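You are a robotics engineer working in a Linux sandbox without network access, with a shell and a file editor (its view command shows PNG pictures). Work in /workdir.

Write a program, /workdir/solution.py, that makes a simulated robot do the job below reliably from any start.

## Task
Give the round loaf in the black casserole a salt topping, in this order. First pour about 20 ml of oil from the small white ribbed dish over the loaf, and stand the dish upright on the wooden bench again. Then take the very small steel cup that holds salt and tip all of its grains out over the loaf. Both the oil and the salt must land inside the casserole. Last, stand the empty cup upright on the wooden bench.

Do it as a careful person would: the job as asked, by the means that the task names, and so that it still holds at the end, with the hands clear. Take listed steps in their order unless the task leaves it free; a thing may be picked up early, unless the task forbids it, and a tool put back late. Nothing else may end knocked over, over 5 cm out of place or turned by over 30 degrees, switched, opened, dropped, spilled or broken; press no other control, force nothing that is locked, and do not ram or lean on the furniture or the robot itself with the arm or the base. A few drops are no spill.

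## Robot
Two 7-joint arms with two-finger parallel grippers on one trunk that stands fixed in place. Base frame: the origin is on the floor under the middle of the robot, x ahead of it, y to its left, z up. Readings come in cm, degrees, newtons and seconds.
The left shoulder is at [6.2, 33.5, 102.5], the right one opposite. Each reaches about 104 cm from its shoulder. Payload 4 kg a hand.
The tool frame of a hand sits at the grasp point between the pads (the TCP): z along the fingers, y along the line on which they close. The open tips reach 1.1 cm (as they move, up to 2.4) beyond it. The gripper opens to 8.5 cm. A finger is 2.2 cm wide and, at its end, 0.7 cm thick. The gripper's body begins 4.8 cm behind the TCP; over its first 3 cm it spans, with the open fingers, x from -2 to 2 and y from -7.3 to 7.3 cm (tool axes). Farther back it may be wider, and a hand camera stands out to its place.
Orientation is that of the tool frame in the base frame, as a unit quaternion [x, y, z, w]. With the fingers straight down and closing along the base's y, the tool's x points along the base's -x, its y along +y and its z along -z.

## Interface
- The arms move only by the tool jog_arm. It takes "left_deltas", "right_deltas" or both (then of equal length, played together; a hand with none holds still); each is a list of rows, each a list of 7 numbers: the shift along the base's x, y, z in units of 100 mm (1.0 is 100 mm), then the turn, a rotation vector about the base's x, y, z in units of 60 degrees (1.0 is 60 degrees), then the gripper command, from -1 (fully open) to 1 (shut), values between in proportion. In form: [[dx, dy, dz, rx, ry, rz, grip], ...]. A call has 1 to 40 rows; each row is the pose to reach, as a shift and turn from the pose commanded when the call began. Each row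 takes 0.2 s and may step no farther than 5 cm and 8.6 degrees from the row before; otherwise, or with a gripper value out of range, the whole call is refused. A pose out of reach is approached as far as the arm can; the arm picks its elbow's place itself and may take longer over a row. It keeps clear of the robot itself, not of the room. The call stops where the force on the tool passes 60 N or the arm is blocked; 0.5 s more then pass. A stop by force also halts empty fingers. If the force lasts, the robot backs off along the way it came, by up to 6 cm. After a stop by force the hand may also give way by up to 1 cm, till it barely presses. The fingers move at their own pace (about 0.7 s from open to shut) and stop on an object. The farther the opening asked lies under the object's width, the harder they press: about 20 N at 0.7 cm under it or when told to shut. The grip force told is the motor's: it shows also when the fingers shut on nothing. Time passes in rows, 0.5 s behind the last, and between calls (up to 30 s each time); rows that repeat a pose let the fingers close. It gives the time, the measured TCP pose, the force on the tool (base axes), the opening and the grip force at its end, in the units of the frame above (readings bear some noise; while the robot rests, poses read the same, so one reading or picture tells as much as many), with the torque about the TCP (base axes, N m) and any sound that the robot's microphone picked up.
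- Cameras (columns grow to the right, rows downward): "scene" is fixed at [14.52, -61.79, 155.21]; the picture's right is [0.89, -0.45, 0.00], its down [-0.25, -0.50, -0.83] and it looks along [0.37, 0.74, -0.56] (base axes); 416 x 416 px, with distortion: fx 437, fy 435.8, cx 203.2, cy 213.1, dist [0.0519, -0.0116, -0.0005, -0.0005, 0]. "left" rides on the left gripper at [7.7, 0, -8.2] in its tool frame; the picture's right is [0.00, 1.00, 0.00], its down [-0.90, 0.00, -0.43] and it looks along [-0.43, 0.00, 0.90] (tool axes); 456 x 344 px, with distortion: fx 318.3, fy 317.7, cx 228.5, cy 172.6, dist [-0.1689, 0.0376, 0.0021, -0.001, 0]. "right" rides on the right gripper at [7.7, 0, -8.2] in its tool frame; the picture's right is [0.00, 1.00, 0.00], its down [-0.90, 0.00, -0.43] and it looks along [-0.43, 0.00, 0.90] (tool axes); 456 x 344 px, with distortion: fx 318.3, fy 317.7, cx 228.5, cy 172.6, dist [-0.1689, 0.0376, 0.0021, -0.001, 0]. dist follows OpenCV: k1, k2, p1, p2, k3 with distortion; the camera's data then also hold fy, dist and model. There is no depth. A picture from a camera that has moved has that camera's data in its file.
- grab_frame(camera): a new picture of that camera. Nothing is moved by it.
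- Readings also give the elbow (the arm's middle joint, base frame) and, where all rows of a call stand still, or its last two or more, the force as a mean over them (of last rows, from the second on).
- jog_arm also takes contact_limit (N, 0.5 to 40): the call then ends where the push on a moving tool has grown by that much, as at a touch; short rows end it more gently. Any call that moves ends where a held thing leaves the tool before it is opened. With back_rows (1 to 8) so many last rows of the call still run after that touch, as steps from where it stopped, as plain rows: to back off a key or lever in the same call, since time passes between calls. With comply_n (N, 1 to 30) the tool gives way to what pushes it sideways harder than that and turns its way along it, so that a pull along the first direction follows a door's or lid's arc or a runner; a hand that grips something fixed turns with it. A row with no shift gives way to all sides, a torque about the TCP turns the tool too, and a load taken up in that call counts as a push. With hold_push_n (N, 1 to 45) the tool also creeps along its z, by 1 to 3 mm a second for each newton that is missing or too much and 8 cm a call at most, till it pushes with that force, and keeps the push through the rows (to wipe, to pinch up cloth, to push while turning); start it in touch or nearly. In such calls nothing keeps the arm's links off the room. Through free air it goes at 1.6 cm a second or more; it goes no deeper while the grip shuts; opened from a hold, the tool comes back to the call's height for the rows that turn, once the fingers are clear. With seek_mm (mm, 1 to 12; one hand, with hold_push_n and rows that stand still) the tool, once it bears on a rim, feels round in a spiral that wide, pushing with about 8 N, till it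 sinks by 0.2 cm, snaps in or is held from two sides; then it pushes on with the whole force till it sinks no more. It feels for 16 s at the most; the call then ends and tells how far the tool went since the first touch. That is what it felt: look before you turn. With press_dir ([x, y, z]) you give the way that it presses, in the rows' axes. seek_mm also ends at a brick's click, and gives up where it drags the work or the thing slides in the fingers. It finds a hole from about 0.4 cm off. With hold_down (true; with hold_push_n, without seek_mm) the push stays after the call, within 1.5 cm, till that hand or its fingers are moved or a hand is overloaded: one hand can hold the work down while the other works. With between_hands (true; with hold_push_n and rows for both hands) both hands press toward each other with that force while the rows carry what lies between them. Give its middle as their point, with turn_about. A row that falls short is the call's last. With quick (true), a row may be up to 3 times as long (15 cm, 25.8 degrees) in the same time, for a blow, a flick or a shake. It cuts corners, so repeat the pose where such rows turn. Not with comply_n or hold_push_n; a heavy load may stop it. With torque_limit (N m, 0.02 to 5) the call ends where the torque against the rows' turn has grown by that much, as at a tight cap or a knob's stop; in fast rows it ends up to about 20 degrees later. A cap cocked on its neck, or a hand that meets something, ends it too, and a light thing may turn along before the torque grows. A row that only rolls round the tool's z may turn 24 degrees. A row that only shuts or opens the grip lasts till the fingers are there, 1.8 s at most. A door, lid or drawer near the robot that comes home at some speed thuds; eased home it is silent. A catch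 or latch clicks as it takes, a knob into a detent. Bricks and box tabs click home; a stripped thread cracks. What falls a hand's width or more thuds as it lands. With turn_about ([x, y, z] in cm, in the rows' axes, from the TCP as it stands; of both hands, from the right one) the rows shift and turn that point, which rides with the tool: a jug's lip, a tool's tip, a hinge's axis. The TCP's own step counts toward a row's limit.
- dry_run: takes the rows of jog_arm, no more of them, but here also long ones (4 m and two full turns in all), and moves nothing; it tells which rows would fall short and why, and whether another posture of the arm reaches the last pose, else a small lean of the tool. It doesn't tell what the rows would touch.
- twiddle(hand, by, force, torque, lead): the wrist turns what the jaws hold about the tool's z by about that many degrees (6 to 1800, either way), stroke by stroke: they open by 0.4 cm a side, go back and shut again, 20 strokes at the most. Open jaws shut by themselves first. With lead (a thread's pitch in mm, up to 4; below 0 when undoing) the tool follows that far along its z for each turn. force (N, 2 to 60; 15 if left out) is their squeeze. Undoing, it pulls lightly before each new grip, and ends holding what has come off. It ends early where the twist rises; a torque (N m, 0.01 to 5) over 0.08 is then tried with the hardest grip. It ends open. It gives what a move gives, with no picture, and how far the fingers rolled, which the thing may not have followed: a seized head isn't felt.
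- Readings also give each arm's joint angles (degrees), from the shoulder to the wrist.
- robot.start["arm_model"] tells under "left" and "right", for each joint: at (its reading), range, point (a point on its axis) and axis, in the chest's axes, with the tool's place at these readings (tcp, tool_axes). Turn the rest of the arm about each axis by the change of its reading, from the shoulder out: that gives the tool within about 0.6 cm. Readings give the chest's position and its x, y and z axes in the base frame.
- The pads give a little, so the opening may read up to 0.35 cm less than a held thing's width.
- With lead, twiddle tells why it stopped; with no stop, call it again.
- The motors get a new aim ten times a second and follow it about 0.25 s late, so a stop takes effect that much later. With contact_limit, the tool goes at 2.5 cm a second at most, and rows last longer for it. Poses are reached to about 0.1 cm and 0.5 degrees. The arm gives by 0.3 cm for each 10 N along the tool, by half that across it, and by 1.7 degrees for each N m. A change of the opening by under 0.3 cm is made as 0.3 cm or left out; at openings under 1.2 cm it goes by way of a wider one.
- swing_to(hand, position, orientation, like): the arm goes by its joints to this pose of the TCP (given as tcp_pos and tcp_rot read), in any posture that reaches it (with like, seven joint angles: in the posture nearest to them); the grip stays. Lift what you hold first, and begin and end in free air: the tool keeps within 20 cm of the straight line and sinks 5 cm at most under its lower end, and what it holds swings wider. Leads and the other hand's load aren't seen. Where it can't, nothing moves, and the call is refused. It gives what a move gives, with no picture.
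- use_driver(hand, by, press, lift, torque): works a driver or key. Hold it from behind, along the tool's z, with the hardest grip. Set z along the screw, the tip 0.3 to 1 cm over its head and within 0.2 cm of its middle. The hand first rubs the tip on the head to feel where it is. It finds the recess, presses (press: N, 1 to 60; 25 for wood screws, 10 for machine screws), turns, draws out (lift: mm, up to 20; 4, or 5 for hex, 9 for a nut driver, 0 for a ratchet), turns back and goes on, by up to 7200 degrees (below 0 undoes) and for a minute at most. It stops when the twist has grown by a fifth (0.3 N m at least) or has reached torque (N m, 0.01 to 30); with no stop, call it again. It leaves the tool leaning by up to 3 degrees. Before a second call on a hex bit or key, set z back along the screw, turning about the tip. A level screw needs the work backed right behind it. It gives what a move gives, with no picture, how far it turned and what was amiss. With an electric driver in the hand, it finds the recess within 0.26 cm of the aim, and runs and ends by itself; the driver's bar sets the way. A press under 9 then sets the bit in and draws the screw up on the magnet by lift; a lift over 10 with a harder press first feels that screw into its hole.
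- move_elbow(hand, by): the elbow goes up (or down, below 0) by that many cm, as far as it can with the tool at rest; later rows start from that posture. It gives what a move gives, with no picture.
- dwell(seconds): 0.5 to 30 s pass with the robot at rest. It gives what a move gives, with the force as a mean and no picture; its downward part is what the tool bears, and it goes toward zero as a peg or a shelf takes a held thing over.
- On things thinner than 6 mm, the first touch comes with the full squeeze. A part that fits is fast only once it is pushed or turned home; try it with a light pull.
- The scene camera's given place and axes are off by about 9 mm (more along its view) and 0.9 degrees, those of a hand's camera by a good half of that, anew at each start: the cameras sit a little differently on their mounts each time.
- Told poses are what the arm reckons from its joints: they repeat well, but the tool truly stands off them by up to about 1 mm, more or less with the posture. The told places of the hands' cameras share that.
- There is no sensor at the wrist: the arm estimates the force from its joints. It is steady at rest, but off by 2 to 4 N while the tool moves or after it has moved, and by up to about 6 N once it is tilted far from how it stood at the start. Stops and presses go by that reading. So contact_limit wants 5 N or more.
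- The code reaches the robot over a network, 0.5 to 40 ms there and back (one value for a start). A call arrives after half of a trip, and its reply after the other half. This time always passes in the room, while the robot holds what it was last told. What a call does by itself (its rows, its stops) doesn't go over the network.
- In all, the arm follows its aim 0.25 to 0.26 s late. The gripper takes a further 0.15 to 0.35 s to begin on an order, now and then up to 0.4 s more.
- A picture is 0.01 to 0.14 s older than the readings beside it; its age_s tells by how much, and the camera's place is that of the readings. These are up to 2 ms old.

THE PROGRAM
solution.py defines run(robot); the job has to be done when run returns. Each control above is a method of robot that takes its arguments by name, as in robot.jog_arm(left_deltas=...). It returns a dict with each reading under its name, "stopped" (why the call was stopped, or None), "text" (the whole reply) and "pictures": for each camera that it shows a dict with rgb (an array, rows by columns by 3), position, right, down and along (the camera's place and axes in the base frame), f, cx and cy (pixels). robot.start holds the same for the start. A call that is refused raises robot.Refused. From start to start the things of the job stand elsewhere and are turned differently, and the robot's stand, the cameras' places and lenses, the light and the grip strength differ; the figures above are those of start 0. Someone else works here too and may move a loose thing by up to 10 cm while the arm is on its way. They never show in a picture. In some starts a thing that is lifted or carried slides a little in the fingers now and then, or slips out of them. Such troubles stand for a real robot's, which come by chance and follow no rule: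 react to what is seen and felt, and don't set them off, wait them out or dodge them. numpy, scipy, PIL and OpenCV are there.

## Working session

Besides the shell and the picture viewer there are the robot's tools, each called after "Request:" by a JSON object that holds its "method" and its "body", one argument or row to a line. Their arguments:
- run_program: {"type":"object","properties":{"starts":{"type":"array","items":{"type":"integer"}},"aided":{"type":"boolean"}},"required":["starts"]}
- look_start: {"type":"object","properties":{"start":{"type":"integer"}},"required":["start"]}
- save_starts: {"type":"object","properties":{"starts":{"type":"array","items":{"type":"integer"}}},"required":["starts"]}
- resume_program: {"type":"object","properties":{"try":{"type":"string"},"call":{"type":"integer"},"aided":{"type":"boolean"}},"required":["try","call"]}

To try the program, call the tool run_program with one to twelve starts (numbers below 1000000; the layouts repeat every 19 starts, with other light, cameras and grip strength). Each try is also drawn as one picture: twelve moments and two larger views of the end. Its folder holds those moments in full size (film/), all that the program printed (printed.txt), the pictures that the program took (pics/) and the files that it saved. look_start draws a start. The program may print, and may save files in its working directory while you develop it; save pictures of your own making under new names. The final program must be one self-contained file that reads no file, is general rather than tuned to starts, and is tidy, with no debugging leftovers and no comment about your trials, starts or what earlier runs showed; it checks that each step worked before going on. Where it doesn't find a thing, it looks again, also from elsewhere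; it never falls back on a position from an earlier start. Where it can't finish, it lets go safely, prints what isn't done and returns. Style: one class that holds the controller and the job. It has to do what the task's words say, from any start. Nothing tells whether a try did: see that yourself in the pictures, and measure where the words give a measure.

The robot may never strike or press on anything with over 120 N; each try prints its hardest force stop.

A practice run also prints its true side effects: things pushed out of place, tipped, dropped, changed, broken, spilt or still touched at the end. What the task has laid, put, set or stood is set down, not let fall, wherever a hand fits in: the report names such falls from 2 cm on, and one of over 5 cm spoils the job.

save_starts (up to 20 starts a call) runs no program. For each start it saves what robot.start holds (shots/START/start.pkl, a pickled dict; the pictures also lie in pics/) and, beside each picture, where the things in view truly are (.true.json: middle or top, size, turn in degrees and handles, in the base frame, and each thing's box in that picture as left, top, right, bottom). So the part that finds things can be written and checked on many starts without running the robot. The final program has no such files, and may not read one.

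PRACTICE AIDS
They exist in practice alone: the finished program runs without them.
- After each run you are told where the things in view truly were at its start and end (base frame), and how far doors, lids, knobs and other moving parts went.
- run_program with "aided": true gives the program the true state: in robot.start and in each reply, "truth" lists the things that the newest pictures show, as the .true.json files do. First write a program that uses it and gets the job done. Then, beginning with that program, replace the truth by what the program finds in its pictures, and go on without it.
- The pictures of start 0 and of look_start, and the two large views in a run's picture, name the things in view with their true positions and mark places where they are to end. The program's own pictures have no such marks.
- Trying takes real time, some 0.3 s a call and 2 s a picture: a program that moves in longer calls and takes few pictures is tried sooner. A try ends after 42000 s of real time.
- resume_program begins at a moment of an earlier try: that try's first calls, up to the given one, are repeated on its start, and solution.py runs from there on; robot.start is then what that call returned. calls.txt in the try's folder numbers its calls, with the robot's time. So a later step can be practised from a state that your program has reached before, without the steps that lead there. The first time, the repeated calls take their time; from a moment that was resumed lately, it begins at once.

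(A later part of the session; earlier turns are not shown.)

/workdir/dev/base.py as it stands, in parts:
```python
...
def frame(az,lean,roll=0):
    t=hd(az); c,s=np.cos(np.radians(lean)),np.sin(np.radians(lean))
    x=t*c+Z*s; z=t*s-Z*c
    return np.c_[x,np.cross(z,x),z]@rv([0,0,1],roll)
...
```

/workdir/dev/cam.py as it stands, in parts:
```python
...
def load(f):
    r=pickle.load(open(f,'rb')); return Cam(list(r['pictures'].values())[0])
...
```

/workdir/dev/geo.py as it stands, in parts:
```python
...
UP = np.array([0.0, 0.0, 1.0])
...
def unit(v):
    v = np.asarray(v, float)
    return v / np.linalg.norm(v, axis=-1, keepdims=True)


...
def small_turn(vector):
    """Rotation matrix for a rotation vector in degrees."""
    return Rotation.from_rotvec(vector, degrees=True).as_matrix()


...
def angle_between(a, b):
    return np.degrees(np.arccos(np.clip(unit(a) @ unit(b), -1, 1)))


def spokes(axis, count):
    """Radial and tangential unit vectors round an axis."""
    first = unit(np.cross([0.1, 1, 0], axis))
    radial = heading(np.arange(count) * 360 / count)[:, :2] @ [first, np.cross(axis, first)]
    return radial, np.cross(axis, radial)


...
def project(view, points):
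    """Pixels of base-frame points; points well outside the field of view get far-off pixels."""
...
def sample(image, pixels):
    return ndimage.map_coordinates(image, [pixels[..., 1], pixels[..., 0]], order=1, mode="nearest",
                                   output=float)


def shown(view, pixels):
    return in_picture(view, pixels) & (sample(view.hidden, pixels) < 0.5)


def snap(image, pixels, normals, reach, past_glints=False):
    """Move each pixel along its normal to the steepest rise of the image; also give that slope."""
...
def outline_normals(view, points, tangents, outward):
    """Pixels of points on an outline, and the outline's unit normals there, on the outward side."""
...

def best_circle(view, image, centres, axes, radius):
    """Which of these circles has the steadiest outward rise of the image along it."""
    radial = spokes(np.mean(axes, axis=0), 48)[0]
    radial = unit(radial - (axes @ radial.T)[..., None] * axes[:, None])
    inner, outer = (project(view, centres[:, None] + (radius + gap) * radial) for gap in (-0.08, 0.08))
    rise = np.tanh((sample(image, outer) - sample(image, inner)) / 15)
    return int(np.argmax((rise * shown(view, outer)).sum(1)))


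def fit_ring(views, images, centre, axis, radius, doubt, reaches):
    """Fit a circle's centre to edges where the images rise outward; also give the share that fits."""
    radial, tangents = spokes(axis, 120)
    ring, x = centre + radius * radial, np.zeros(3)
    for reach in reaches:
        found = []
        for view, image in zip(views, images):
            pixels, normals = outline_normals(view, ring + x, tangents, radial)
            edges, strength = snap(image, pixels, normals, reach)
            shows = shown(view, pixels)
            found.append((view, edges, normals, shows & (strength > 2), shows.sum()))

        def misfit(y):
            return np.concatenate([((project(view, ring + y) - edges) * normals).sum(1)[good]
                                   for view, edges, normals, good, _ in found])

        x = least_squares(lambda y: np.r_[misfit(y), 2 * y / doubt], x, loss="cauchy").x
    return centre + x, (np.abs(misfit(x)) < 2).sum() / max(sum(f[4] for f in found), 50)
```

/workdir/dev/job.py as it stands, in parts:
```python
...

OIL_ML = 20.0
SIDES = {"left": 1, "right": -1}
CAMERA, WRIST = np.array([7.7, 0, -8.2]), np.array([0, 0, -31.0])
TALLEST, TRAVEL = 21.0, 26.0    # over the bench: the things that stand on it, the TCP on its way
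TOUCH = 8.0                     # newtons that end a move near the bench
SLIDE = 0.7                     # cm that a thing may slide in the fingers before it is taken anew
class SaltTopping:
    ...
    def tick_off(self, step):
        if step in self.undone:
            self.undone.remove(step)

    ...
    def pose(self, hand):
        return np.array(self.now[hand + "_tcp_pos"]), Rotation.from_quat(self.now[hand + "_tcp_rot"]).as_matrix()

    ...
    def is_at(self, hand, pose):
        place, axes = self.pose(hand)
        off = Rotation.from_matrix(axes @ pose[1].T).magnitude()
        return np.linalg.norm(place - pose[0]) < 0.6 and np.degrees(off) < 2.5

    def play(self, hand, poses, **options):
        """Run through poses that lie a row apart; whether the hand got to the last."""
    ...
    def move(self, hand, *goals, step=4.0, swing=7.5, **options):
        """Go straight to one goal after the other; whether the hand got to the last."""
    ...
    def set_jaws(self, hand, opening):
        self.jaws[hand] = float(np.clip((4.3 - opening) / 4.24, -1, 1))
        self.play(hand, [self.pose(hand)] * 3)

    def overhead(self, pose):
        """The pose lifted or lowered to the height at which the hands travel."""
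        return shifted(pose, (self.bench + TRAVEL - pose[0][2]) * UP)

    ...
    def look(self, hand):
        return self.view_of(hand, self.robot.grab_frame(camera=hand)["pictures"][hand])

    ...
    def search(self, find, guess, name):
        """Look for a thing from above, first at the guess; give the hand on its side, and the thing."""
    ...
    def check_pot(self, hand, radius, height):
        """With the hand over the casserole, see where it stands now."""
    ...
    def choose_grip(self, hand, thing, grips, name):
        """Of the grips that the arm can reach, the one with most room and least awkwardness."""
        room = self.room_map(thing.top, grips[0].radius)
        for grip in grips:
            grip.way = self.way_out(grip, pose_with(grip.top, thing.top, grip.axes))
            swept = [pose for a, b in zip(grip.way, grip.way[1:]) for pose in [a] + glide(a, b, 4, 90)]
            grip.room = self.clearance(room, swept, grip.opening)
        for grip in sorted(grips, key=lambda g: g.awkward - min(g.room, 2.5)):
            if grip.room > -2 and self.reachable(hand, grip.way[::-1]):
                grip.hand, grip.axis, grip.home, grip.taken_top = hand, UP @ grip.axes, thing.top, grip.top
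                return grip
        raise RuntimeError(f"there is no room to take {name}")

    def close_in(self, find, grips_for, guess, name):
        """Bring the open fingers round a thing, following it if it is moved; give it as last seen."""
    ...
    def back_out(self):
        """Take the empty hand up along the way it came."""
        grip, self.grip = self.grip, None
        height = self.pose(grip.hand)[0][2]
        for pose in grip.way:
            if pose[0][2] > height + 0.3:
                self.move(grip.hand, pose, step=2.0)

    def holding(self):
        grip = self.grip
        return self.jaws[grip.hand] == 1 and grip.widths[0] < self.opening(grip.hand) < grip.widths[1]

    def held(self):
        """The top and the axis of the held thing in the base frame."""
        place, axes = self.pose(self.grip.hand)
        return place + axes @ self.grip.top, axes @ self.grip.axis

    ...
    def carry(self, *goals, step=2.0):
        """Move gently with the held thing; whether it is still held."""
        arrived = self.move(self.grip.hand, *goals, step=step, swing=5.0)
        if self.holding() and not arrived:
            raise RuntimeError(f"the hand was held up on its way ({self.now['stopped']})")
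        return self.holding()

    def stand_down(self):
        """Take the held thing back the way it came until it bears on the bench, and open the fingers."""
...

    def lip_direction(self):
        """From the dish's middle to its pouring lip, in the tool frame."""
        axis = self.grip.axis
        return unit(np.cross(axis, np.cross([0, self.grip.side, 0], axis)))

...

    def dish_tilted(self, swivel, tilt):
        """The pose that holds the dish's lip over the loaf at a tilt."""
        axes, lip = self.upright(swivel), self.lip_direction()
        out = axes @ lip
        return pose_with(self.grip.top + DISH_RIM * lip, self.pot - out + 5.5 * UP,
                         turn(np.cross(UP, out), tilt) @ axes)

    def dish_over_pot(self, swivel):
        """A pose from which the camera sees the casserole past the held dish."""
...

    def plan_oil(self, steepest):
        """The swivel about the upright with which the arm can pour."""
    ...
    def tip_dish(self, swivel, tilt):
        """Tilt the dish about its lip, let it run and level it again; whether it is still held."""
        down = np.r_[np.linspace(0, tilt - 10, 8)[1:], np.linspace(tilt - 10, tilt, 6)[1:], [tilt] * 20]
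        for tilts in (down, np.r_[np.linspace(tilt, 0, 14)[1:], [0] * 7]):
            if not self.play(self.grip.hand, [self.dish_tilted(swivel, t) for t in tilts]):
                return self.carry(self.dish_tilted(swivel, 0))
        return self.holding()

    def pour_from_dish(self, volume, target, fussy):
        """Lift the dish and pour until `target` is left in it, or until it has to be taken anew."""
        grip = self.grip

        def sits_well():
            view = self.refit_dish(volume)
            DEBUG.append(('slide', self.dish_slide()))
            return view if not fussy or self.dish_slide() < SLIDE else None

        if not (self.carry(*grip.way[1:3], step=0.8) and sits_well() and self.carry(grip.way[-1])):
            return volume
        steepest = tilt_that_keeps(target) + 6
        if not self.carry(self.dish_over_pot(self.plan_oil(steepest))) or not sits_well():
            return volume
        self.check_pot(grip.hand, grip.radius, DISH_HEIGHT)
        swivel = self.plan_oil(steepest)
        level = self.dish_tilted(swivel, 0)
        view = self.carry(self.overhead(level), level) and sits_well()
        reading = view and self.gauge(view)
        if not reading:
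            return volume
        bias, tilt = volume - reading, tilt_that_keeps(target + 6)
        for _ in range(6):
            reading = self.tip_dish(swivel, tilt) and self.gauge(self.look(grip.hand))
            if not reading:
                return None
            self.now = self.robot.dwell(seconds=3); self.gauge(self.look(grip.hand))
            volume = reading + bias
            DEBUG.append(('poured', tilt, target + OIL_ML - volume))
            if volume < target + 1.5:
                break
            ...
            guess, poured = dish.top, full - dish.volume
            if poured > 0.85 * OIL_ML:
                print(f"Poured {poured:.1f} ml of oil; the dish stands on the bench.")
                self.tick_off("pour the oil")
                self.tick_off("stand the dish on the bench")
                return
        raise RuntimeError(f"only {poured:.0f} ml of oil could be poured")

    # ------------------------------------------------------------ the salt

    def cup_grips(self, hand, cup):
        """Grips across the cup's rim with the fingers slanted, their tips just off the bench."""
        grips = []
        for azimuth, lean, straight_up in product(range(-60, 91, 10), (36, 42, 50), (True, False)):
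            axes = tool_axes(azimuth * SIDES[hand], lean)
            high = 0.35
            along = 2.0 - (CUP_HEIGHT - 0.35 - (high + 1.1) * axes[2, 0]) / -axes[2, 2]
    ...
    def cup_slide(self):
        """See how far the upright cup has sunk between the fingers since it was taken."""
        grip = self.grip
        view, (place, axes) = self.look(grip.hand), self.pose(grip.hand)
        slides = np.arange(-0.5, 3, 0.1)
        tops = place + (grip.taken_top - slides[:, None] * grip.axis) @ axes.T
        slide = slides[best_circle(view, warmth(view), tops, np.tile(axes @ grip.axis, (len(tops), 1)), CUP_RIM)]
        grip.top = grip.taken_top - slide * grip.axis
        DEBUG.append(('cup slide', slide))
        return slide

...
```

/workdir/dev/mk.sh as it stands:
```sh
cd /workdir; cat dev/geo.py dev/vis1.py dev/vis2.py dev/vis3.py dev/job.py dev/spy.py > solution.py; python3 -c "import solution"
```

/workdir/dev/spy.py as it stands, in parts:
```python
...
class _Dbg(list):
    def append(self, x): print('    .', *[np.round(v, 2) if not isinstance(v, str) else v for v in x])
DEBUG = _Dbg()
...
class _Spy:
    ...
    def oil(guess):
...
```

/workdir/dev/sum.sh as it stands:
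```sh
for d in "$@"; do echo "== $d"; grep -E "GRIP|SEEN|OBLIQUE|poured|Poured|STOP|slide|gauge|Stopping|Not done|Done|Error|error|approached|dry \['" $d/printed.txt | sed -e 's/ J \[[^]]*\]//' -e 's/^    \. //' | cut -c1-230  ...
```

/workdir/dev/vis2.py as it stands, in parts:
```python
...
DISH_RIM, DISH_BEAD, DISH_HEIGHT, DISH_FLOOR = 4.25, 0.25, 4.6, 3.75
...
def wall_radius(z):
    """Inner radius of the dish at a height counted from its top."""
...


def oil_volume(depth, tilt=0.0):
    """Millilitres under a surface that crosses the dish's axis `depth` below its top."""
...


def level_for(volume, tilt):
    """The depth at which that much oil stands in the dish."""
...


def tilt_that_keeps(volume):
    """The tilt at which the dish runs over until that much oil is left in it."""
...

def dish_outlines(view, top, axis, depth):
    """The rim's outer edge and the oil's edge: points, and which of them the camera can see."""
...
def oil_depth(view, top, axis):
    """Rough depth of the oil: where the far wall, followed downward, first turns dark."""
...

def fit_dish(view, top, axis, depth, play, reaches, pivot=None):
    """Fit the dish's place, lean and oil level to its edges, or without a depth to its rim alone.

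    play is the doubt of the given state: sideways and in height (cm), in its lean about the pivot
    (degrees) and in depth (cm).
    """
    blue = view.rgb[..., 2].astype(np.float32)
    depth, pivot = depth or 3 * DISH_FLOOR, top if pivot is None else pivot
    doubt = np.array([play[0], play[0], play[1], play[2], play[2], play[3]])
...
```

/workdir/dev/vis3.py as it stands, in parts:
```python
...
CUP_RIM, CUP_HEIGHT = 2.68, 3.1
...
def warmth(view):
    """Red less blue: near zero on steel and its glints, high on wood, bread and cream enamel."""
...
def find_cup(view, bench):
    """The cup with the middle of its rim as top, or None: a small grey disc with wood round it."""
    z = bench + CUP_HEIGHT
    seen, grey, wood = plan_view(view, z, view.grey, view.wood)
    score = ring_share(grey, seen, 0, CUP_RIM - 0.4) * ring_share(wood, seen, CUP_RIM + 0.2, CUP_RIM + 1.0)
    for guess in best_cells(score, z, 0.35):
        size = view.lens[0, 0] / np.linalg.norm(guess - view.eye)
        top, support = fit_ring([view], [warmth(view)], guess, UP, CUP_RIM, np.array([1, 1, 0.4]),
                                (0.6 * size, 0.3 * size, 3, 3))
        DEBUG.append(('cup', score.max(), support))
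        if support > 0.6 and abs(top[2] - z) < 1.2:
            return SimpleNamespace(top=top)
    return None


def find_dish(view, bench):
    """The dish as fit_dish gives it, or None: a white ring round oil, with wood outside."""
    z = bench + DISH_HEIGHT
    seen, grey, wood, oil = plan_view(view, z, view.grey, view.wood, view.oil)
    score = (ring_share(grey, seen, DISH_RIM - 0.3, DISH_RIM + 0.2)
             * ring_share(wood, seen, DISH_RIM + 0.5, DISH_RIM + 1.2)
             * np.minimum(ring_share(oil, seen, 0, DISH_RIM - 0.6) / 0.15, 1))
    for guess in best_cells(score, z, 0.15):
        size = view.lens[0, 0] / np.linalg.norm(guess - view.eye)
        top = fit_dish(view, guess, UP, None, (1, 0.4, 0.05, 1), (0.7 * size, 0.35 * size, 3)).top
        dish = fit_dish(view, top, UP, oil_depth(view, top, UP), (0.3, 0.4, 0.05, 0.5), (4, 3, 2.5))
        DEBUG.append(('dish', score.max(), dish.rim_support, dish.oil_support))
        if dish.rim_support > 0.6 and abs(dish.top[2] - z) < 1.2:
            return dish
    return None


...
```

View /workdir/dev/v.png

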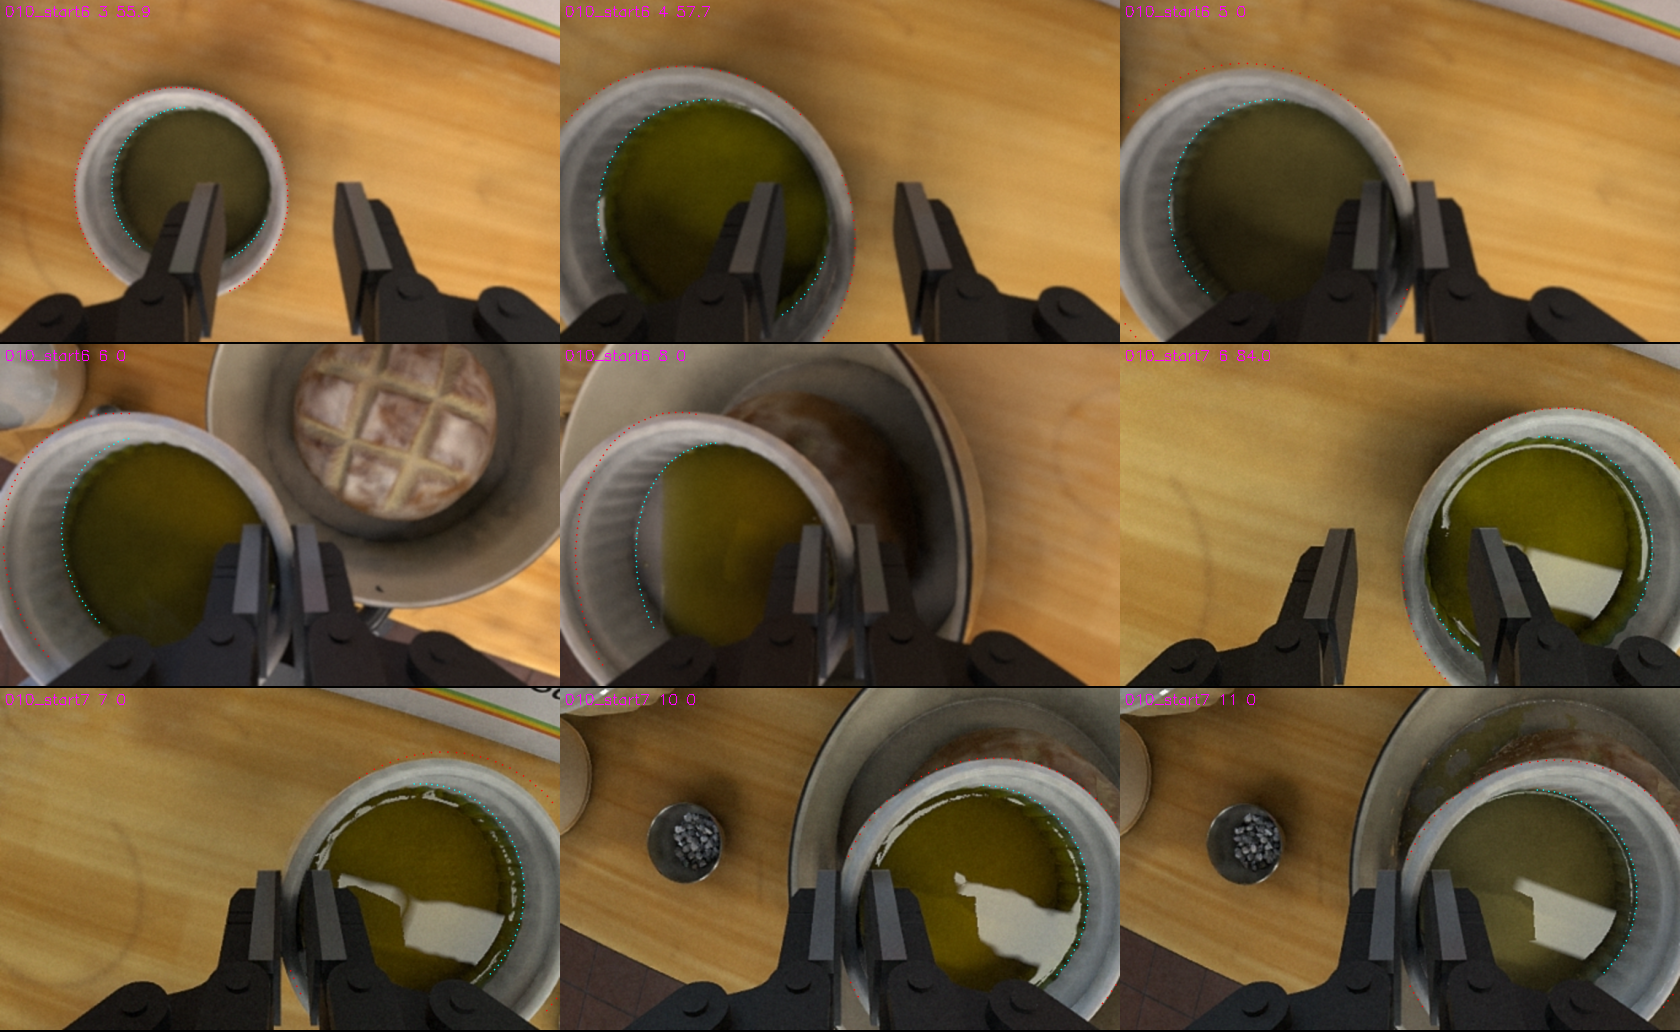

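```bash
cd /workdir && for s in 0 12; do echo == $s; grep -E "TRUE|held dish|slide|gauge|poured|PIC" runs/010_start$s/printed.txt | sed -e 's/ J \[[^]]*\]//' | cut -c1-200 | head -52; done; python3 - <<'E'
import pickle
for s in range(19):
    d=pickle.load(open(f'/workdir/shots/{s}/start.pkl','rb'))
    print(s,[ (h,round(d['pictures'][h]['f']),round(d['pictures'][h]['cx']),d['pictures'][h]['rgb'].shape[:2],round(d['pictures'][h]['dist'][0],2)) for h in('left','right')])
E
```

```text
== 0
5 PIC p01 ['look_down', 'search']
9 PIC p02 ['oblique', 'oil']
12 PIC p03 ['look_down', 'search']
18 PIC p04 ['close_in', 'close_in']
21 PIC p05 ['close_in', 'close_in']
23 t=41.3 r n=3 [51.88, -29.21, 91.85] w 0.77 TRUE mid [-0.63 -3.99  2.57] tilt 0 | est mid [-0.42 -4.15  2.5 ] tilt 0.6   
24 t=42.4 r n=3 [51.89, -29.26, 92.73] w 0.77 TRUE mid [-0.66 -3.97  2.68] tilt 3 | est mid [-0.42 -4.15  2.5 ] tilt 0.5   
25 t=44.9 r n=10 [51.88, -29.27, 97.79] w 0.77 TRUE mid [-0.62 -3.97  2.66] tilt 2 | est mid [-0.42 -4.15  2.5 ] tilt 0.3   
26 PIC p06 ['refit_dish', 'sits_well']
    . held dish 1.0 0.68
    . slide 0.0
27 t=47.7 r n=11 [51.82, -29.22, 112.91] w 0.77 TRUE mid [-0.6  -4.    2.63] tilt 2 | est mid [-0.49 -3.95  2.63] tilt 2.4   
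29 t=52.6 r n=22 [52.18, 2.81, 112.83] w 0.72 TRUE mid [-0.64 -3.92  3.05] tilt 5 | est mid [-0.49 -3.95  2.63] tilt 0.4   
30 PIC p07 ['refit_dish', 'sits_well']
    . held dish 1.0 1.0
    . slide 0.26
31 PIC p08 ['check_pot', 'pour_from_dish']
33 t=55.3 r n=10 [59.9, -6.84, 112.91] w 0.72 TRUE mid [-0.65 -3.97  3.04] tilt 1 | est mid [-0.51 -3.93  3.05] tilt 0.0   
34 t=57.2 r n=7 [59.94, -6.92, 103.91] w 0.72 TRUE mid [-0.59 -3.93  3.06] tilt 2 | est mid [-0.51 -3.93  3.05] tilt 0.3   
35 PIC p09 ['refit_dish', 'sits_well']
    . held dish 1.0 0.88
    . slide 0.31
    . gauge 1.0 0.86 0.12 63.93
36 t=64.3 r n=32 [59.2, -4.82, 109.15] w 0.67 TRUE mid [-0.47 -3.95  3.31] tilt 40 | est mid [-0.47 -3.94  3.08] tilt 38.0   
37 t=68.8 r n=20 [59.86, -6.87, 103.92] w 0.67 TRUE mid [-0.46 -3.94  3.27] tilt 3 | est mid [-0.47 -3.94  3.08] tilt 0.3   
38 PIC p10 ['pour_from_dish', 'do_oil']
    . gauge 1.0 0.83 4.61 42.31
39 t=70.8 r n=7 [59.93, -6.87, 112.81] w 0.67 TRUE mid [-0.51 -3.97  3.24] tilt 3 | est mid [-0.47 -3.94  3.08] tilt 0.5   
40 t=74.7 r n=17 [51.86, -29.29, 113.01] w 0.67 TRUE mid [-0.55 -3.89  3.29] tilt 11 | est mid [-0.47 -3.94  3.08] tilt 7.8   
41 t=76.6 r n=7 [51.83, -29.26, 103.76] w 0.67 TRUE mid [-0.49 -3.95  3.26] tilt 11 | est mid [-0.47 -3.94  3.08] tilt 7.8   
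42 t=78.1 r n=5 [51.87, -29.25, 97.74] w 0.67 TRUE mid [-0.52 -3.95  3.23] tilt 11 | est mid [-0.47 -3.94  3.08] tilt 7.8   
43 t=82.6 r n=20 [51.91, -29.28, 92.94] w 0.67 TRUE mid [-0.44 -3.96  3.16] tilt 10 | est mid [-0.47 -3.94  3.08] tilt 8.2   
44 t=84.2 r n=6 [51.92, -29.2, 92.43] w 0.67 TRUE mid [-0.56 -3.95  2.87] tilt 4 | est mid [-0.47 -3.94  3.08] tilt 7.8 STOP stopped in row 5 (right hand): the force on the tool changed by as much as 
47 PIC p11 ['do_oil', 'oil']
53 PIC p12 ['look_down', 'search']
57 PIC p13 ['oblique', 'oil']
63 PIC p14 ['look_down', 'search']
69 PIC p15 ['close_in', 'close_in']
72 PIC p16 ['close_in', 'close_in']
74 t=133.7 l n=3 [49.84, 26.29, 89.4] w 5.31 TRUE mid [-0.59  0.06  0.68] tilt 0 | est mid [-0.69  0.    0.76] tilt 0.2   
75 t=134.8 l n=3 [49.82, 26.36, 90.49] w 5.28 TRUE mid [-0.57 -0.03  0.68] tilt 1 | est mid [-0.69  0.    0.76] tilt 0.2   
76 t=137.3 l n=10 [49.9, 26.37, 95.36] w 5.28 TRUE mid [-0.56 -0.01  0.66] tilt 1 | est mid [-0.69  0.    0.76] tilt 0.2   
77 PIC p17 ['cup_slide', 'sits_well']
    . cup slide 0.1
78 t=138.8 l n=5 [49.81, 26.4, 101.44] w 5.28 TRUE mid [-0.56 -0.01  0.63] tilt 1 | est mid [-0.75  0.    0.83] tilt 0.4   
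79 t=141.1 l n=9 [49.84, 26.29, 112.87] w 5.25 TRUE mid [-0.64  0.07  0.59] tilt 3 | est mid [-0.75  0.    0.83] tilt 0.2   
81 t=147.0 l n=27 [54.66, 3.07, 112.88] w 5.25 TRUE mid [-0.64 -0.    0.61] tilt 3 | est mid [-0.75  0.    0.83] tilt 0.4   
82 PIC p18 ['cup_slide', 'sits_well']
    . cup slide 0.7
83 PIC p19 ['check_pot', 'tip_out_cup']
85 t=149.2 l n=8 [58.32, 1.73, 103.96] w 5.25 TRUE mid [-0.72  0.07  0.65] tilt 3 | est mid [-1.16  0.    1.28] tilt 0.4   
86 t=151.0 l n=6 [58.41, 1.58, 103.94] w 5.25 TRUE mid [-0.66 -0.01  0.62] tilt 15 | est mid [-1.16  0.    1.28] tilt 17.1   
== 12
5 PIC p01 ['look_down', 'search']
7 PIC p02 ['look_down', 'search']
9 PIC p03 ['look_down', 'search']
13 PIC p04 ['oblique', 'oil']
16 PIC p05 ['look_down', 'search']
22 PIC p06 ['close_in', 'close_in']
25 PIC p07 ['close_in', 'close_in']
27 t=47.4 r n=3 [55.12, -29.21, 92.21] w 0.78 TRUE mid [-0.71  4.12  2.91] tilt 0 | est mid [-0.59  4.15  2.86] tilt 0.4   
28 t=48.5 r n=3 [55.18, -29.2, 93.25] w 0.78 TRUE mid [-0.76  4.06  2.98] tilt 2 | est mid [-0.59  4.15  2.86] tilt 0.4   
29 t=51.0 r n=10 [55.07, -29.13, 98.18] w 0.78 TRUE mid [-0.71  4.    2.97] tilt 2 | est mid [-0.59  4.15  2.86] tilt 0.2   
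30 PIC p08 ['refit_dish', 'sits_well']
    . held dish 0.96 1.0
    . slide 0.13
31 t=53.9 r n=11 [55.18, -29.22, 113.1] w 0.78 TRUE mid [-0.73  4.    2.98] tilt 2 | est mid [-0.64  4.03  3.04] tilt 1.6   
33 t=59.0 r n=23 [48.81, 3.75, 113.03] w 0.78 TRUE mid [-0.74  4.05  3.01] tilt 2 | est mid [-0.64  4.03  3.04] tilt 0.3   
34 PIC p09 ['refit_dish', 'sits_well']
    . held dish 0.96 1.0
    . slide 0.3
35 PIC p10 ['check_pot', 'pour_from_dish']
37 t=61.6 r n=9 [48.55, 15.53, 113.07] w 0.78 TRUE mid [-0.77  4.04  2.96] tilt 3 | est mid [-0.64  4.03  3.1 ] tilt 0.3   
38 t=63.6 r n=7 [48.54, 15.55, 104.52] w 0.78 TRUE mid [-0.77  3.99  2.99] tilt 4 | est mid [-0.64  4.03  3.1 ] tilt 0.2   
39 PIC p11 ['refit_dish', 'sits_well']
    . held dish 1.0 1.0
    . slide 0.23
    . gauge 1.0 1.0 0.03 70.69
40 t=70.7 r n=32 [49.2, 13.68, 109.18] w 0.78 TRUE mid [-0.8   3.99  3.07] tilt 38 | est mid [-0.64  4.05  3.07] tilt 35.4   
41 t=75.2 r n=20 [48.5, 15.62, 104.58] w 0.78 TRUE mid [-0.76  4.03  3.  ] tilt 3 | est mid [-0.64  4.05  3.07] tilt 0.2   
42 PIC p12 ['pour_from_dish', 'do_oil']
    . gauge 1.0 1.0 0.53 47.51
44 PIC p13 ['pour_from_dish', 'do_oil']
    . gauge 1.0 1.0 0.57 47.66
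    . poured 35.46 23.19
45 t=80.8 r n=7 [48.49, 15.61, 112.94] w 0.78 TRUE mid [-0.77  4.02  3.07] tilt 3 | est mid [-0.64  4.05  3.07] tilt 0.3   
46 t=87.5 r n=31 [55.16, -29.2, 113.08] w 0.78 TRUE mid [-0.77  4.05  3.03] tilt 2 | est mid [-0.64  4.05  3.07] tilt 2.2   
47 t=89.5 r n=7 [55.07, -29.16, 104.25] w 0.78 TRUE mid [-0.76  4.06  3.02] tilt 2 | est mid [-0.64  4.05  3.07] tilt 2.4   
48 t=91.0 r n=5 [55.08, -29.26, 98.18] w 0.78 TRUE mid [-0.78  4.07  3.03] tilt 2 | est mid [-0.64  4.05  3.07] tilt 2.2   
49 t=95.5 r n=20 [55.19, -29.2, 93.22] w 0.78 TRUE mid [-0.78  4.04  2.96] tilt 2 | est mid [-0.64  4.05  3.07] tilt 2.3   
50 t=97.2 r n=6 [55.16, -29.14, 92.31] w 0.78 TRUE mid [-0.73  4.05  2.93] tilt 1 | est mid [-0.64  4.05  3.07] tilt 2.1   
53 PIC p14 ['do_oil', 'oil']
59 PIC p15 ['look_down', 'search']
63 PIC p16 ['oblique', 'oil']
69 PIC p17 ['look_down', 'search']
75 PIC p18 ['close_in', 'close_in']
78 PIC p19 ['close_in', 'close_in']
80 t=147.6 l n=3 [44.07, 30.09, 89.45] w 5.27 TRUE mid [-0.61  0.01  0.73] tilt 0 | est mid [-0.69  0.    0.76] tilt 0.1   
81 t=148.7 l n=3 [44.07, 30.15, 90.47] w 5.27 TRUE mid [-0.65  0.01  0.59] tilt 1 | est mid [-0.69  0.    0.76] tilt 0.3   
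82 t=151.2 l n=10 [41.17, 28.48, 94.09] w 5.27 TRUE mid [-0.67  0.03  0.6 ] tilt 1 | est mid [-0.69  0.    0.76] tilt 0.3   
83 PIC p20 ['cup_slide', 'sits_well']
    . cup slide 0.2
84 t=153.4 l n=8 [35.45, 25.25, 101.47] w 5.27 TRUE mid [-0.63  0.02  0.6 ] tilt 0 | est mid [-0.82  0.    0.91] tilt 0.1   
85 t=155.8 l n=9 [35.48, 25.23, 113.13] w 5.27 TRUE mid [-0.62 -0.02  0.56] tilt 0 | est mid [-0.82  0.    0.91] tilt 0.2   
87 t=159.5 l n=16 [49.7, 8.04, 113.0] w 5.27 TRUE mid [-0.6   0.03  0.67] tilt 0 | est mid [-0.82  0.    0.91] tilt 0.5   
0 [('left', 318, 228, (344, 456), np.float64(-0.17)), ('right', 318, 228, (344, 456), np.float64(-0.17))]
1 [('left', 318, 228, (344, 456), np.float64(-0.17)), ('right', 318, 228, (344, 456), np.float64(-0.17))]
2 [('left', 318, 228, (344, 456), np.float64(-0.17)), ('right', 318, 228, (344, 456), np.float64(-0.17))]
3 [('left', 318, 228, (344, 456), np.float64(-0.17)), ('right', 318, 228, (344, 456), np.float64(-0.17))]
4 [('left', 318, 228, (344, 456), np.float64(-0.17)), ('right', 318, 228, (344, 456), np.float64(-0.17))]
5 [('left', 318, 228, (344, 456), np.float64(-0.17)), ('right', 318, 228, (344, 456), np.float64(-0.17))]
6 [('left', 318, 228, (344, 456), np.float64(-0.17)), ('right', 318, 228, (344, 456), np.float64(-0.17))]
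7 [('left', 318, 228, (344, 456), np.float64(-0.17)), ('right', 318, 228, (344, 456), np.float64(-0.17))]
8 [('left', 318, 228, (344, 456), np.float64(-0.17)), ('right', 318, 228, (344, 456), np.float64(-0.17))]
9 [('left', 318, 228, (344, 456), np.float64(-0.17)), ('right', 318, 228, (344, 456), np.float64(-0.17))]
10 [('left', 318, 228, (344, 456), np.float64(-0.17)), ('right', 318, 228, (344, 456), np.float64(-0.17))]
11 [('left', 318, 228, (344, 456), np.float64(-0.17)), ('right', 318, 228, (344, 456), np.float64(-0.17))]
12 [('left', 318, 228, (344, 456), np.float64(-0.17)), ('right', 318, 228, (344, 456), np.float64(-0.17))]
13 [('left', 318, 228, (344, 456), np.float64(-0.17)), ('right', 318, 228, (344, 456), np.float64(-0.17))]
14 [('left', 318, 228, (344, 456), np.float64(-0.17)), ('right', 318, 228, (344, 456), np.float64(-0.17))]
15 [('left', 318, 228, (344, 456), np.float64(-0.17)), ('right', 318, 228, (344, 456), np.float64(-0.17))]
16 [('left', 318, 228, (344, 456), np.float64(-0.17)), ('right', 318, 228, (344, 456), np.float64(-0.17))]
17 [('left', 318, 228, (344, 456), np.float64(-0.17)), ('right', 318, 228, (344, 456), np.float64(-0.17))]
18 [('left', 318, 228, (344, 456), np.float64(-0.17)), ('right', 318, 228, (344, 456), np.float64(-0.17))]
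```

```bash
cd /workdir && mkdir -p dev/old && cp dev/geo.py dev/vis*.py dev/job.py dev/old/ && python3 - <<'E'
import re
p='dev/geo.py'; s=open(p).read()
a=s.index('def best_circle'); b=s.index('def fit_ring')
s=s[:a]+'''def circle_scores(view, image, centres, axes, radius):
    """For each of these circles, how steadily the image rises outward along it."""
    radial = spokes(np.mean(axes, axis=0), 60)[0]
    radial = unit(radial - (axes @ radial.T)[..., None] * axes[:, None])
    inner, outer = (project(view, centres[:, None] + (radius + gap) * radial) for gap in (-0.08, 0.08))
    rise = np.tanh((sample(image, outer) - sample(image, inner)) / 15)
    return ((rise - 0.15) * shown(view, outer)).sum(1)


'''+s[b:]
open(p,'w').write(s)

p='dev/vis2.py'; s=open(p).read()
a=s.index('def fit_dish')
s=s[:a]+'''def fit_dish(view, state, doubt, reaches):
    """Fit the numbers x in state(x) = (top, axis, oil depth) to the edges of the rim and of the oil.

    doubt tells how far from zero each number may be; reaches how many pixels each pass searches.
    """
    blue = view.rgb[..., 2].astype(np.float32)
    x, doubt = np.zeros(len(doubt)), np.array(doubt)
    for reach in reaches:
        radial, tangents = spokes(state(x)[1], 120)
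        found = []
        for (points, shows), is_oil in zip(dish_outlines(view, *state(x)), (False, True)):
            pixels, normals = outline_normals(view, points, tangents, radial)
            edges, strength = snap(blue if is_oil else -blue, pixels, normals, reach, past_glints=is_oil)
            shows &= shown(view, pixels)
            found.append((edges, normals, shows & (strength > 2.5), shows.sum()))

        def misfits(y):
            return [((project(view, points) - edges) * normals).sum(1)[good]
                    for (points, _), (edges, normals, good, _) in zip(dish_outlines(view, *state(y)), found)]

        def cost(y):
            misfit = np.concatenate(misfits(y))
            return np.r_[misfit / (1 + misfit ** 2) ** 0.25, 2 * y / doubt]

        x = least_squares(cost, x, x_scale=doubt).x
    support = [(np.abs(m) < 1.5).sum() / max(f[3], 20) for m, f in zip(misfits(x), found)]
    top, axis, depth = state(x)
    return SimpleNamespace(x=x, top=top, depth=depth, rim_support=support[0], oil_support=support[1],
                           volume=oil_volume(depth, angle_between(axis, UP)))


def fit_standing_dish(view, guess, height_doubt):
    """Fit an upright dish: first its rim alone, then with the oil in it."""
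    size, doubt = view.lens[0, 0] / np.linalg.norm(guess - view.eye), [1, 1, height_doubt]
    top = fit_dish(view, lambda x: (guess + x, UP, 3 * DISH_FLOOR), doubt, (0.7 * size, 0.35 * size, 3)).top
    depth = oil_depth(view, top, UP)
    return fit_dish(view, lambda x: (top + x[:3], UP, depth + x[3]), doubt + [0.5], (4, 3, 2.5))
'''
open(p,'w').write(s)

p='dev/vis3.py'; s=open(p).read()
a=s.index("        size = view.lens[0, 0] / np.linalg.norm(guess - view.eye)\n        top = fit_dish"); b=s.index("        DEBUG.append(('dish'")
s=s[:a]+"        dish = fit_standing_dish(view, guess, 0.4)\n"+s[b:]
open(p,'w').write(s)

p='dev/job.py'; s=open(p).read()
a=s.index('    def lip_direction'); b=s.index('    def dish_tilted')
s=s[:a]+'''    def measure_dish(self, top):
        """The standing dish from close by, or None; its height counts as known, so that readings compare."""
        dish = fit_standing_dish(self.look(self.grip.hand), top, 0.001)
        DEBUG.append(('measure', dish.rim_support, dish.oil_support, dish.volume))
        return dish if dish.rim_support > 0.5 and dish.oil_support > 0.4 else None

    def lip_direction(self):
        """From the dish's middle to its pouring lip, in the tool frame."""
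        axis = self.grip.axis
        return unit(np.cross(axis, np.cross([0, self.grip.side, 0], axis)))

    def dish_seated(self, seat):
        """Top and axis (tool frame) of a dish that has sagged, swung (degrees) and slid (cm) in the pinch."""
        (sag, swing, slide), (top, up), out = seat, self.grip.taken, np.array([0, self.grip.side, 0])
        lean, arm = small_turn(sag * np.cross(up, out) + swing * out), DISH_RIM * out + DISH_BEAD * up
        return top + lean @ arm - arm - slide * up, lean @ up

    def fit_held_dish(self, view, seat, depth, doubt):
        place, axes = self.pose(self.grip.hand)

        def state(x):
            top, axis = self.dish_seated(seat + x[:3])
            return place + axes @ top + [x[4], x[5], 0], axes @ axis, depth + x[3]

        return fit_dish(view, state, doubt + [0.04, 0.04], (5, 3, 2.5))

    def find_seat(self, volume):
        """See how the dish, with this much oil in it, sits in the fingers; gives the view, or None."""
        grip = self.grip
        view, (place, axes), depth = self.look(grip.hand), self.pose(grip.hand), level_for(volume, 0)
        seats = np.array(list(product([DISH_SAG], range(-24, 25, 2), np.arange(-0.1, 2.2, 0.1))))
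        tops, ups = np.array([self.dish_seated(seat) for seat in seats]).transpose(1, 0, 2) @ axes.T
        blue = view.rgb[..., 2].astype(np.float32)
        score = (circle_scores(view, -blue, place + tops - DISH_BEAD * ups, ups, DISH_RIM + DISH_BEAD)
                 + circle_scores(view, blue, place + tops - depth * ups, 0 * ups + UP, wall_radius(-depth))
                 - np.abs(seats - grip.seat) @ [0, 0.3, 3])
        seat = seats[score.argmax()]
        dish = self.fit_held_dish(view, seat, depth, [0.5, 3, 0.2, 0.005])
        DEBUG.append(('held dish', dish.rim_support, dish.oil_support, seat, seat + dish.x[:3], dish.x[3:]))
        if dish.rim_support < 0.5 or dish.oil_support < 0.3:
            return None
        grip.seat = seat + dish.x[:3]
        grip.top, grip.axis = self.dish_seated(grip.seat)
        return view

    def gauge(self, view):
        """Millilitres in the held dish, or None if it has shifted in the fingers."""
        dish = self.fit_held_dish(view, self.grip.seat, oil_depth(view, *self.held()), [0.2, 1.5, 0.08, 0.5])
        DEBUG.append(('gauge', dish.rim_support, dish.oil_support, dish.x, dish.volume))
        steady = dish.rim_support > 0.5 and dish.oil_support > 0.4 and all(np.abs(dish.x[1:3]) < [2, 0.15])
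        return dish.volume if steady else None

'''+s[b:]
a=s.index('    def pour_from_dish'); b=s.index('    # ------------------------------------------------------------ the salt')
s=s[:a]+'''    def pour_from_dish(self, dish, wanted, fussy):
        """Lift the pinched dish and pour the wanted millilitres, or less if it has to be taken anew."""
        grip = self.grip
        place, axes = self.pose(grip.hand)
        grip.top, grip.axis = grip.taken = (dish.top - place) @ axes, UP @ axes
        grip.seat = np.array([DISH_SAG, 0, 0])

        def sits_well():
            view = self.find_seat(dish.volume)
            return None if fussy and grip.seat[2] > SLIDE else view

        steepest = tilt_that_keeps(dish.volume - wanted) + 6
        if not (self.carry(*grip.way[1:3], step=0.8) and sits_well() and self.carry(grip.way[-1])
                and self.carry(self.dish_over_pot(self.plan_oil(steepest))) and sits_well()):
            return
        self.check_pot(grip.hand, grip.radius, DISH_HEIGHT)
        swivel = self.plan_oil(steepest)
        level = self.dish_tilted(swivel, 0)
        view = self.carry(self.overhead(level), level) and sits_well()
        volume = view and self.gauge(view)
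        if not volume:
            return
        target = volume - wanted
        tilt = tilt_that_keeps(target + 8)
        for _ in range(6):
            volume = self.tip_dish(swivel, tilt) and self.gauge(self.look(grip.hand))
            DEBUG.append(('poured', tilt, volume and target + wanted - volume or 0))
            if not volume or volume < target + 1.5:
                return
            tilt += 0.9 * (tilt_that_keeps(target) - tilt_that_keeps(volume))

    def do_oil(self, guess):
        full, poured = None, 0.0
        for attempt in range(7):
            seen = self.close_in(find_dish, self.dish_grips, guess, "the oil dish")
            grip = self.grip
            self.set_jaws(grip.hand, 0)
            guess = np.r_[seen.top[:2], full.top[2] if full else seen.top[2]]
            dish = self.holding() and self.measure_dish(guess)
            if dish:
                full = full or dish
                self.pour_from_dish(dish, OIL_ML - poured, fussy=attempt < 3)
            self.stand_down()
            self.move(grip.hand, grip.way[0], step=0.5, contact_limit=TOUCH)
            dish = self.measure_dish(guess)
            self.back_out()
            dish = dish or self.search(find_dish, guess, "the oil dish")[1]
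            guess, poured = dish.top, full.volume - dish.volume if full else 0.0
            if poured > 0.85 * OIL_ML:
                print(f"Poured {poured:.1f} ml of oil; the dish stands on the bench.")
                self.tick_off("pour the oil")
                self.tick_off("stand the dish on the bench")
                return
        raise RuntimeError(f"only {poured:.0f} ml of oil could be poured")

'''+s[b:]
s=s.replace('''        for tilts in (down, np.r_[np.linspace(tilt, 0, 14)[1:], [0] * 7]):
            if not self.play(self.grip.hand, [self.dish_tilted(swivel, t) for t in tilts]):
                return self.carry(self.dish_tilted(swivel, 0))
        return self.holding()''','''        level = self.dish_tilted(swivel, 0)
        if not (self.is_at(self.grip.hand, level) or self.carry(level)):
            return False
        for tilts in (down, np.r_[np.linspace(tilt, 0, 14)[1:], [0] * 7]):
            if not self.play(self.grip.hand, [self.dish_tilted(swivel, t) for t in tilts]):
                return self.carry(level)
        return self.holding()''')
s=s.replace("grip.hand, grip.axis, grip.home, grip.taken_top = hand, UP @ grip.axes, thing.top, grip.top","grip.hand, grip.axis, grip.home = hand, UP @ grip.axes, thing.top\n                grip.taken = grip.top, grip.axis")
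s=s.replace("grip.taken_top","grip.taken[0]")
s=s.replace("slides[best_circle(view, warmth(view), tops, np.tile(axes @ grip.axis, (len(tops), 1)), CUP_RIM)]","slides[circle_scores(view, warmth(view), tops, 0 * tops + axes @ grip.axis, CUP_RIM).argmax()]")
s=s.replace("OIL_ML = 20.0\n","OIL_ML = 20.0\nDISH_SAG = 2.3                  # degrees by which the soft pads let the pinched dish droop\n")
open(p,'w').write(s)
E
sed -i 's/|poured|Poured|/|poured|Poured|measure|held dish|/; s/(slide|cup slide|gauge|poured)/(slide|cup slide|measure|poured)/' dev/sum.sh; sh dev/mk.sh; python3 - <<'E'
import pickle,glob
for f in ['runs/007_start19','runs/008_start19']:
    for g in sorted(glob.glob('/workdir/'+f+'/pics/*.json'))[:2]: print(g,open(g).read()[:600].replace('\n',''))
E
```

```text
/workdir/runs/008_start19/pics/000_left.json {"position": [25.64, 17.58, 131.22], "right": [0.0011, 1.0, 0.0012], "down": [0.9033, -0.0016, 0.4289], "along": [0.4289, 0.0007, -0.9033], "f": 318.3, "cx": 228.5, "cy": 172.6, "fy": 317.7, "dist": [-0.1689, 0.0376, 0.0021, -0.001, 0], "model": "radial", "age_s": 0.033}
/workdir/runs/008_start19/pics/000_right.json {"position": [28.3, -10.86, 133.63], "right": [0.001, 1.0, 0.0009], "down": [0.9031, -0.0013, 0.4294], "along": [0.4294, 0.0003, -0.9031], "f": 318.3, "cx": 228.5, "cy": 172.6, "fy": 317.7, "dist": [-0.1689, 0.0376, 0.0021, -0.001, 0], "model": "radial", "age_s": 0.027}
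```

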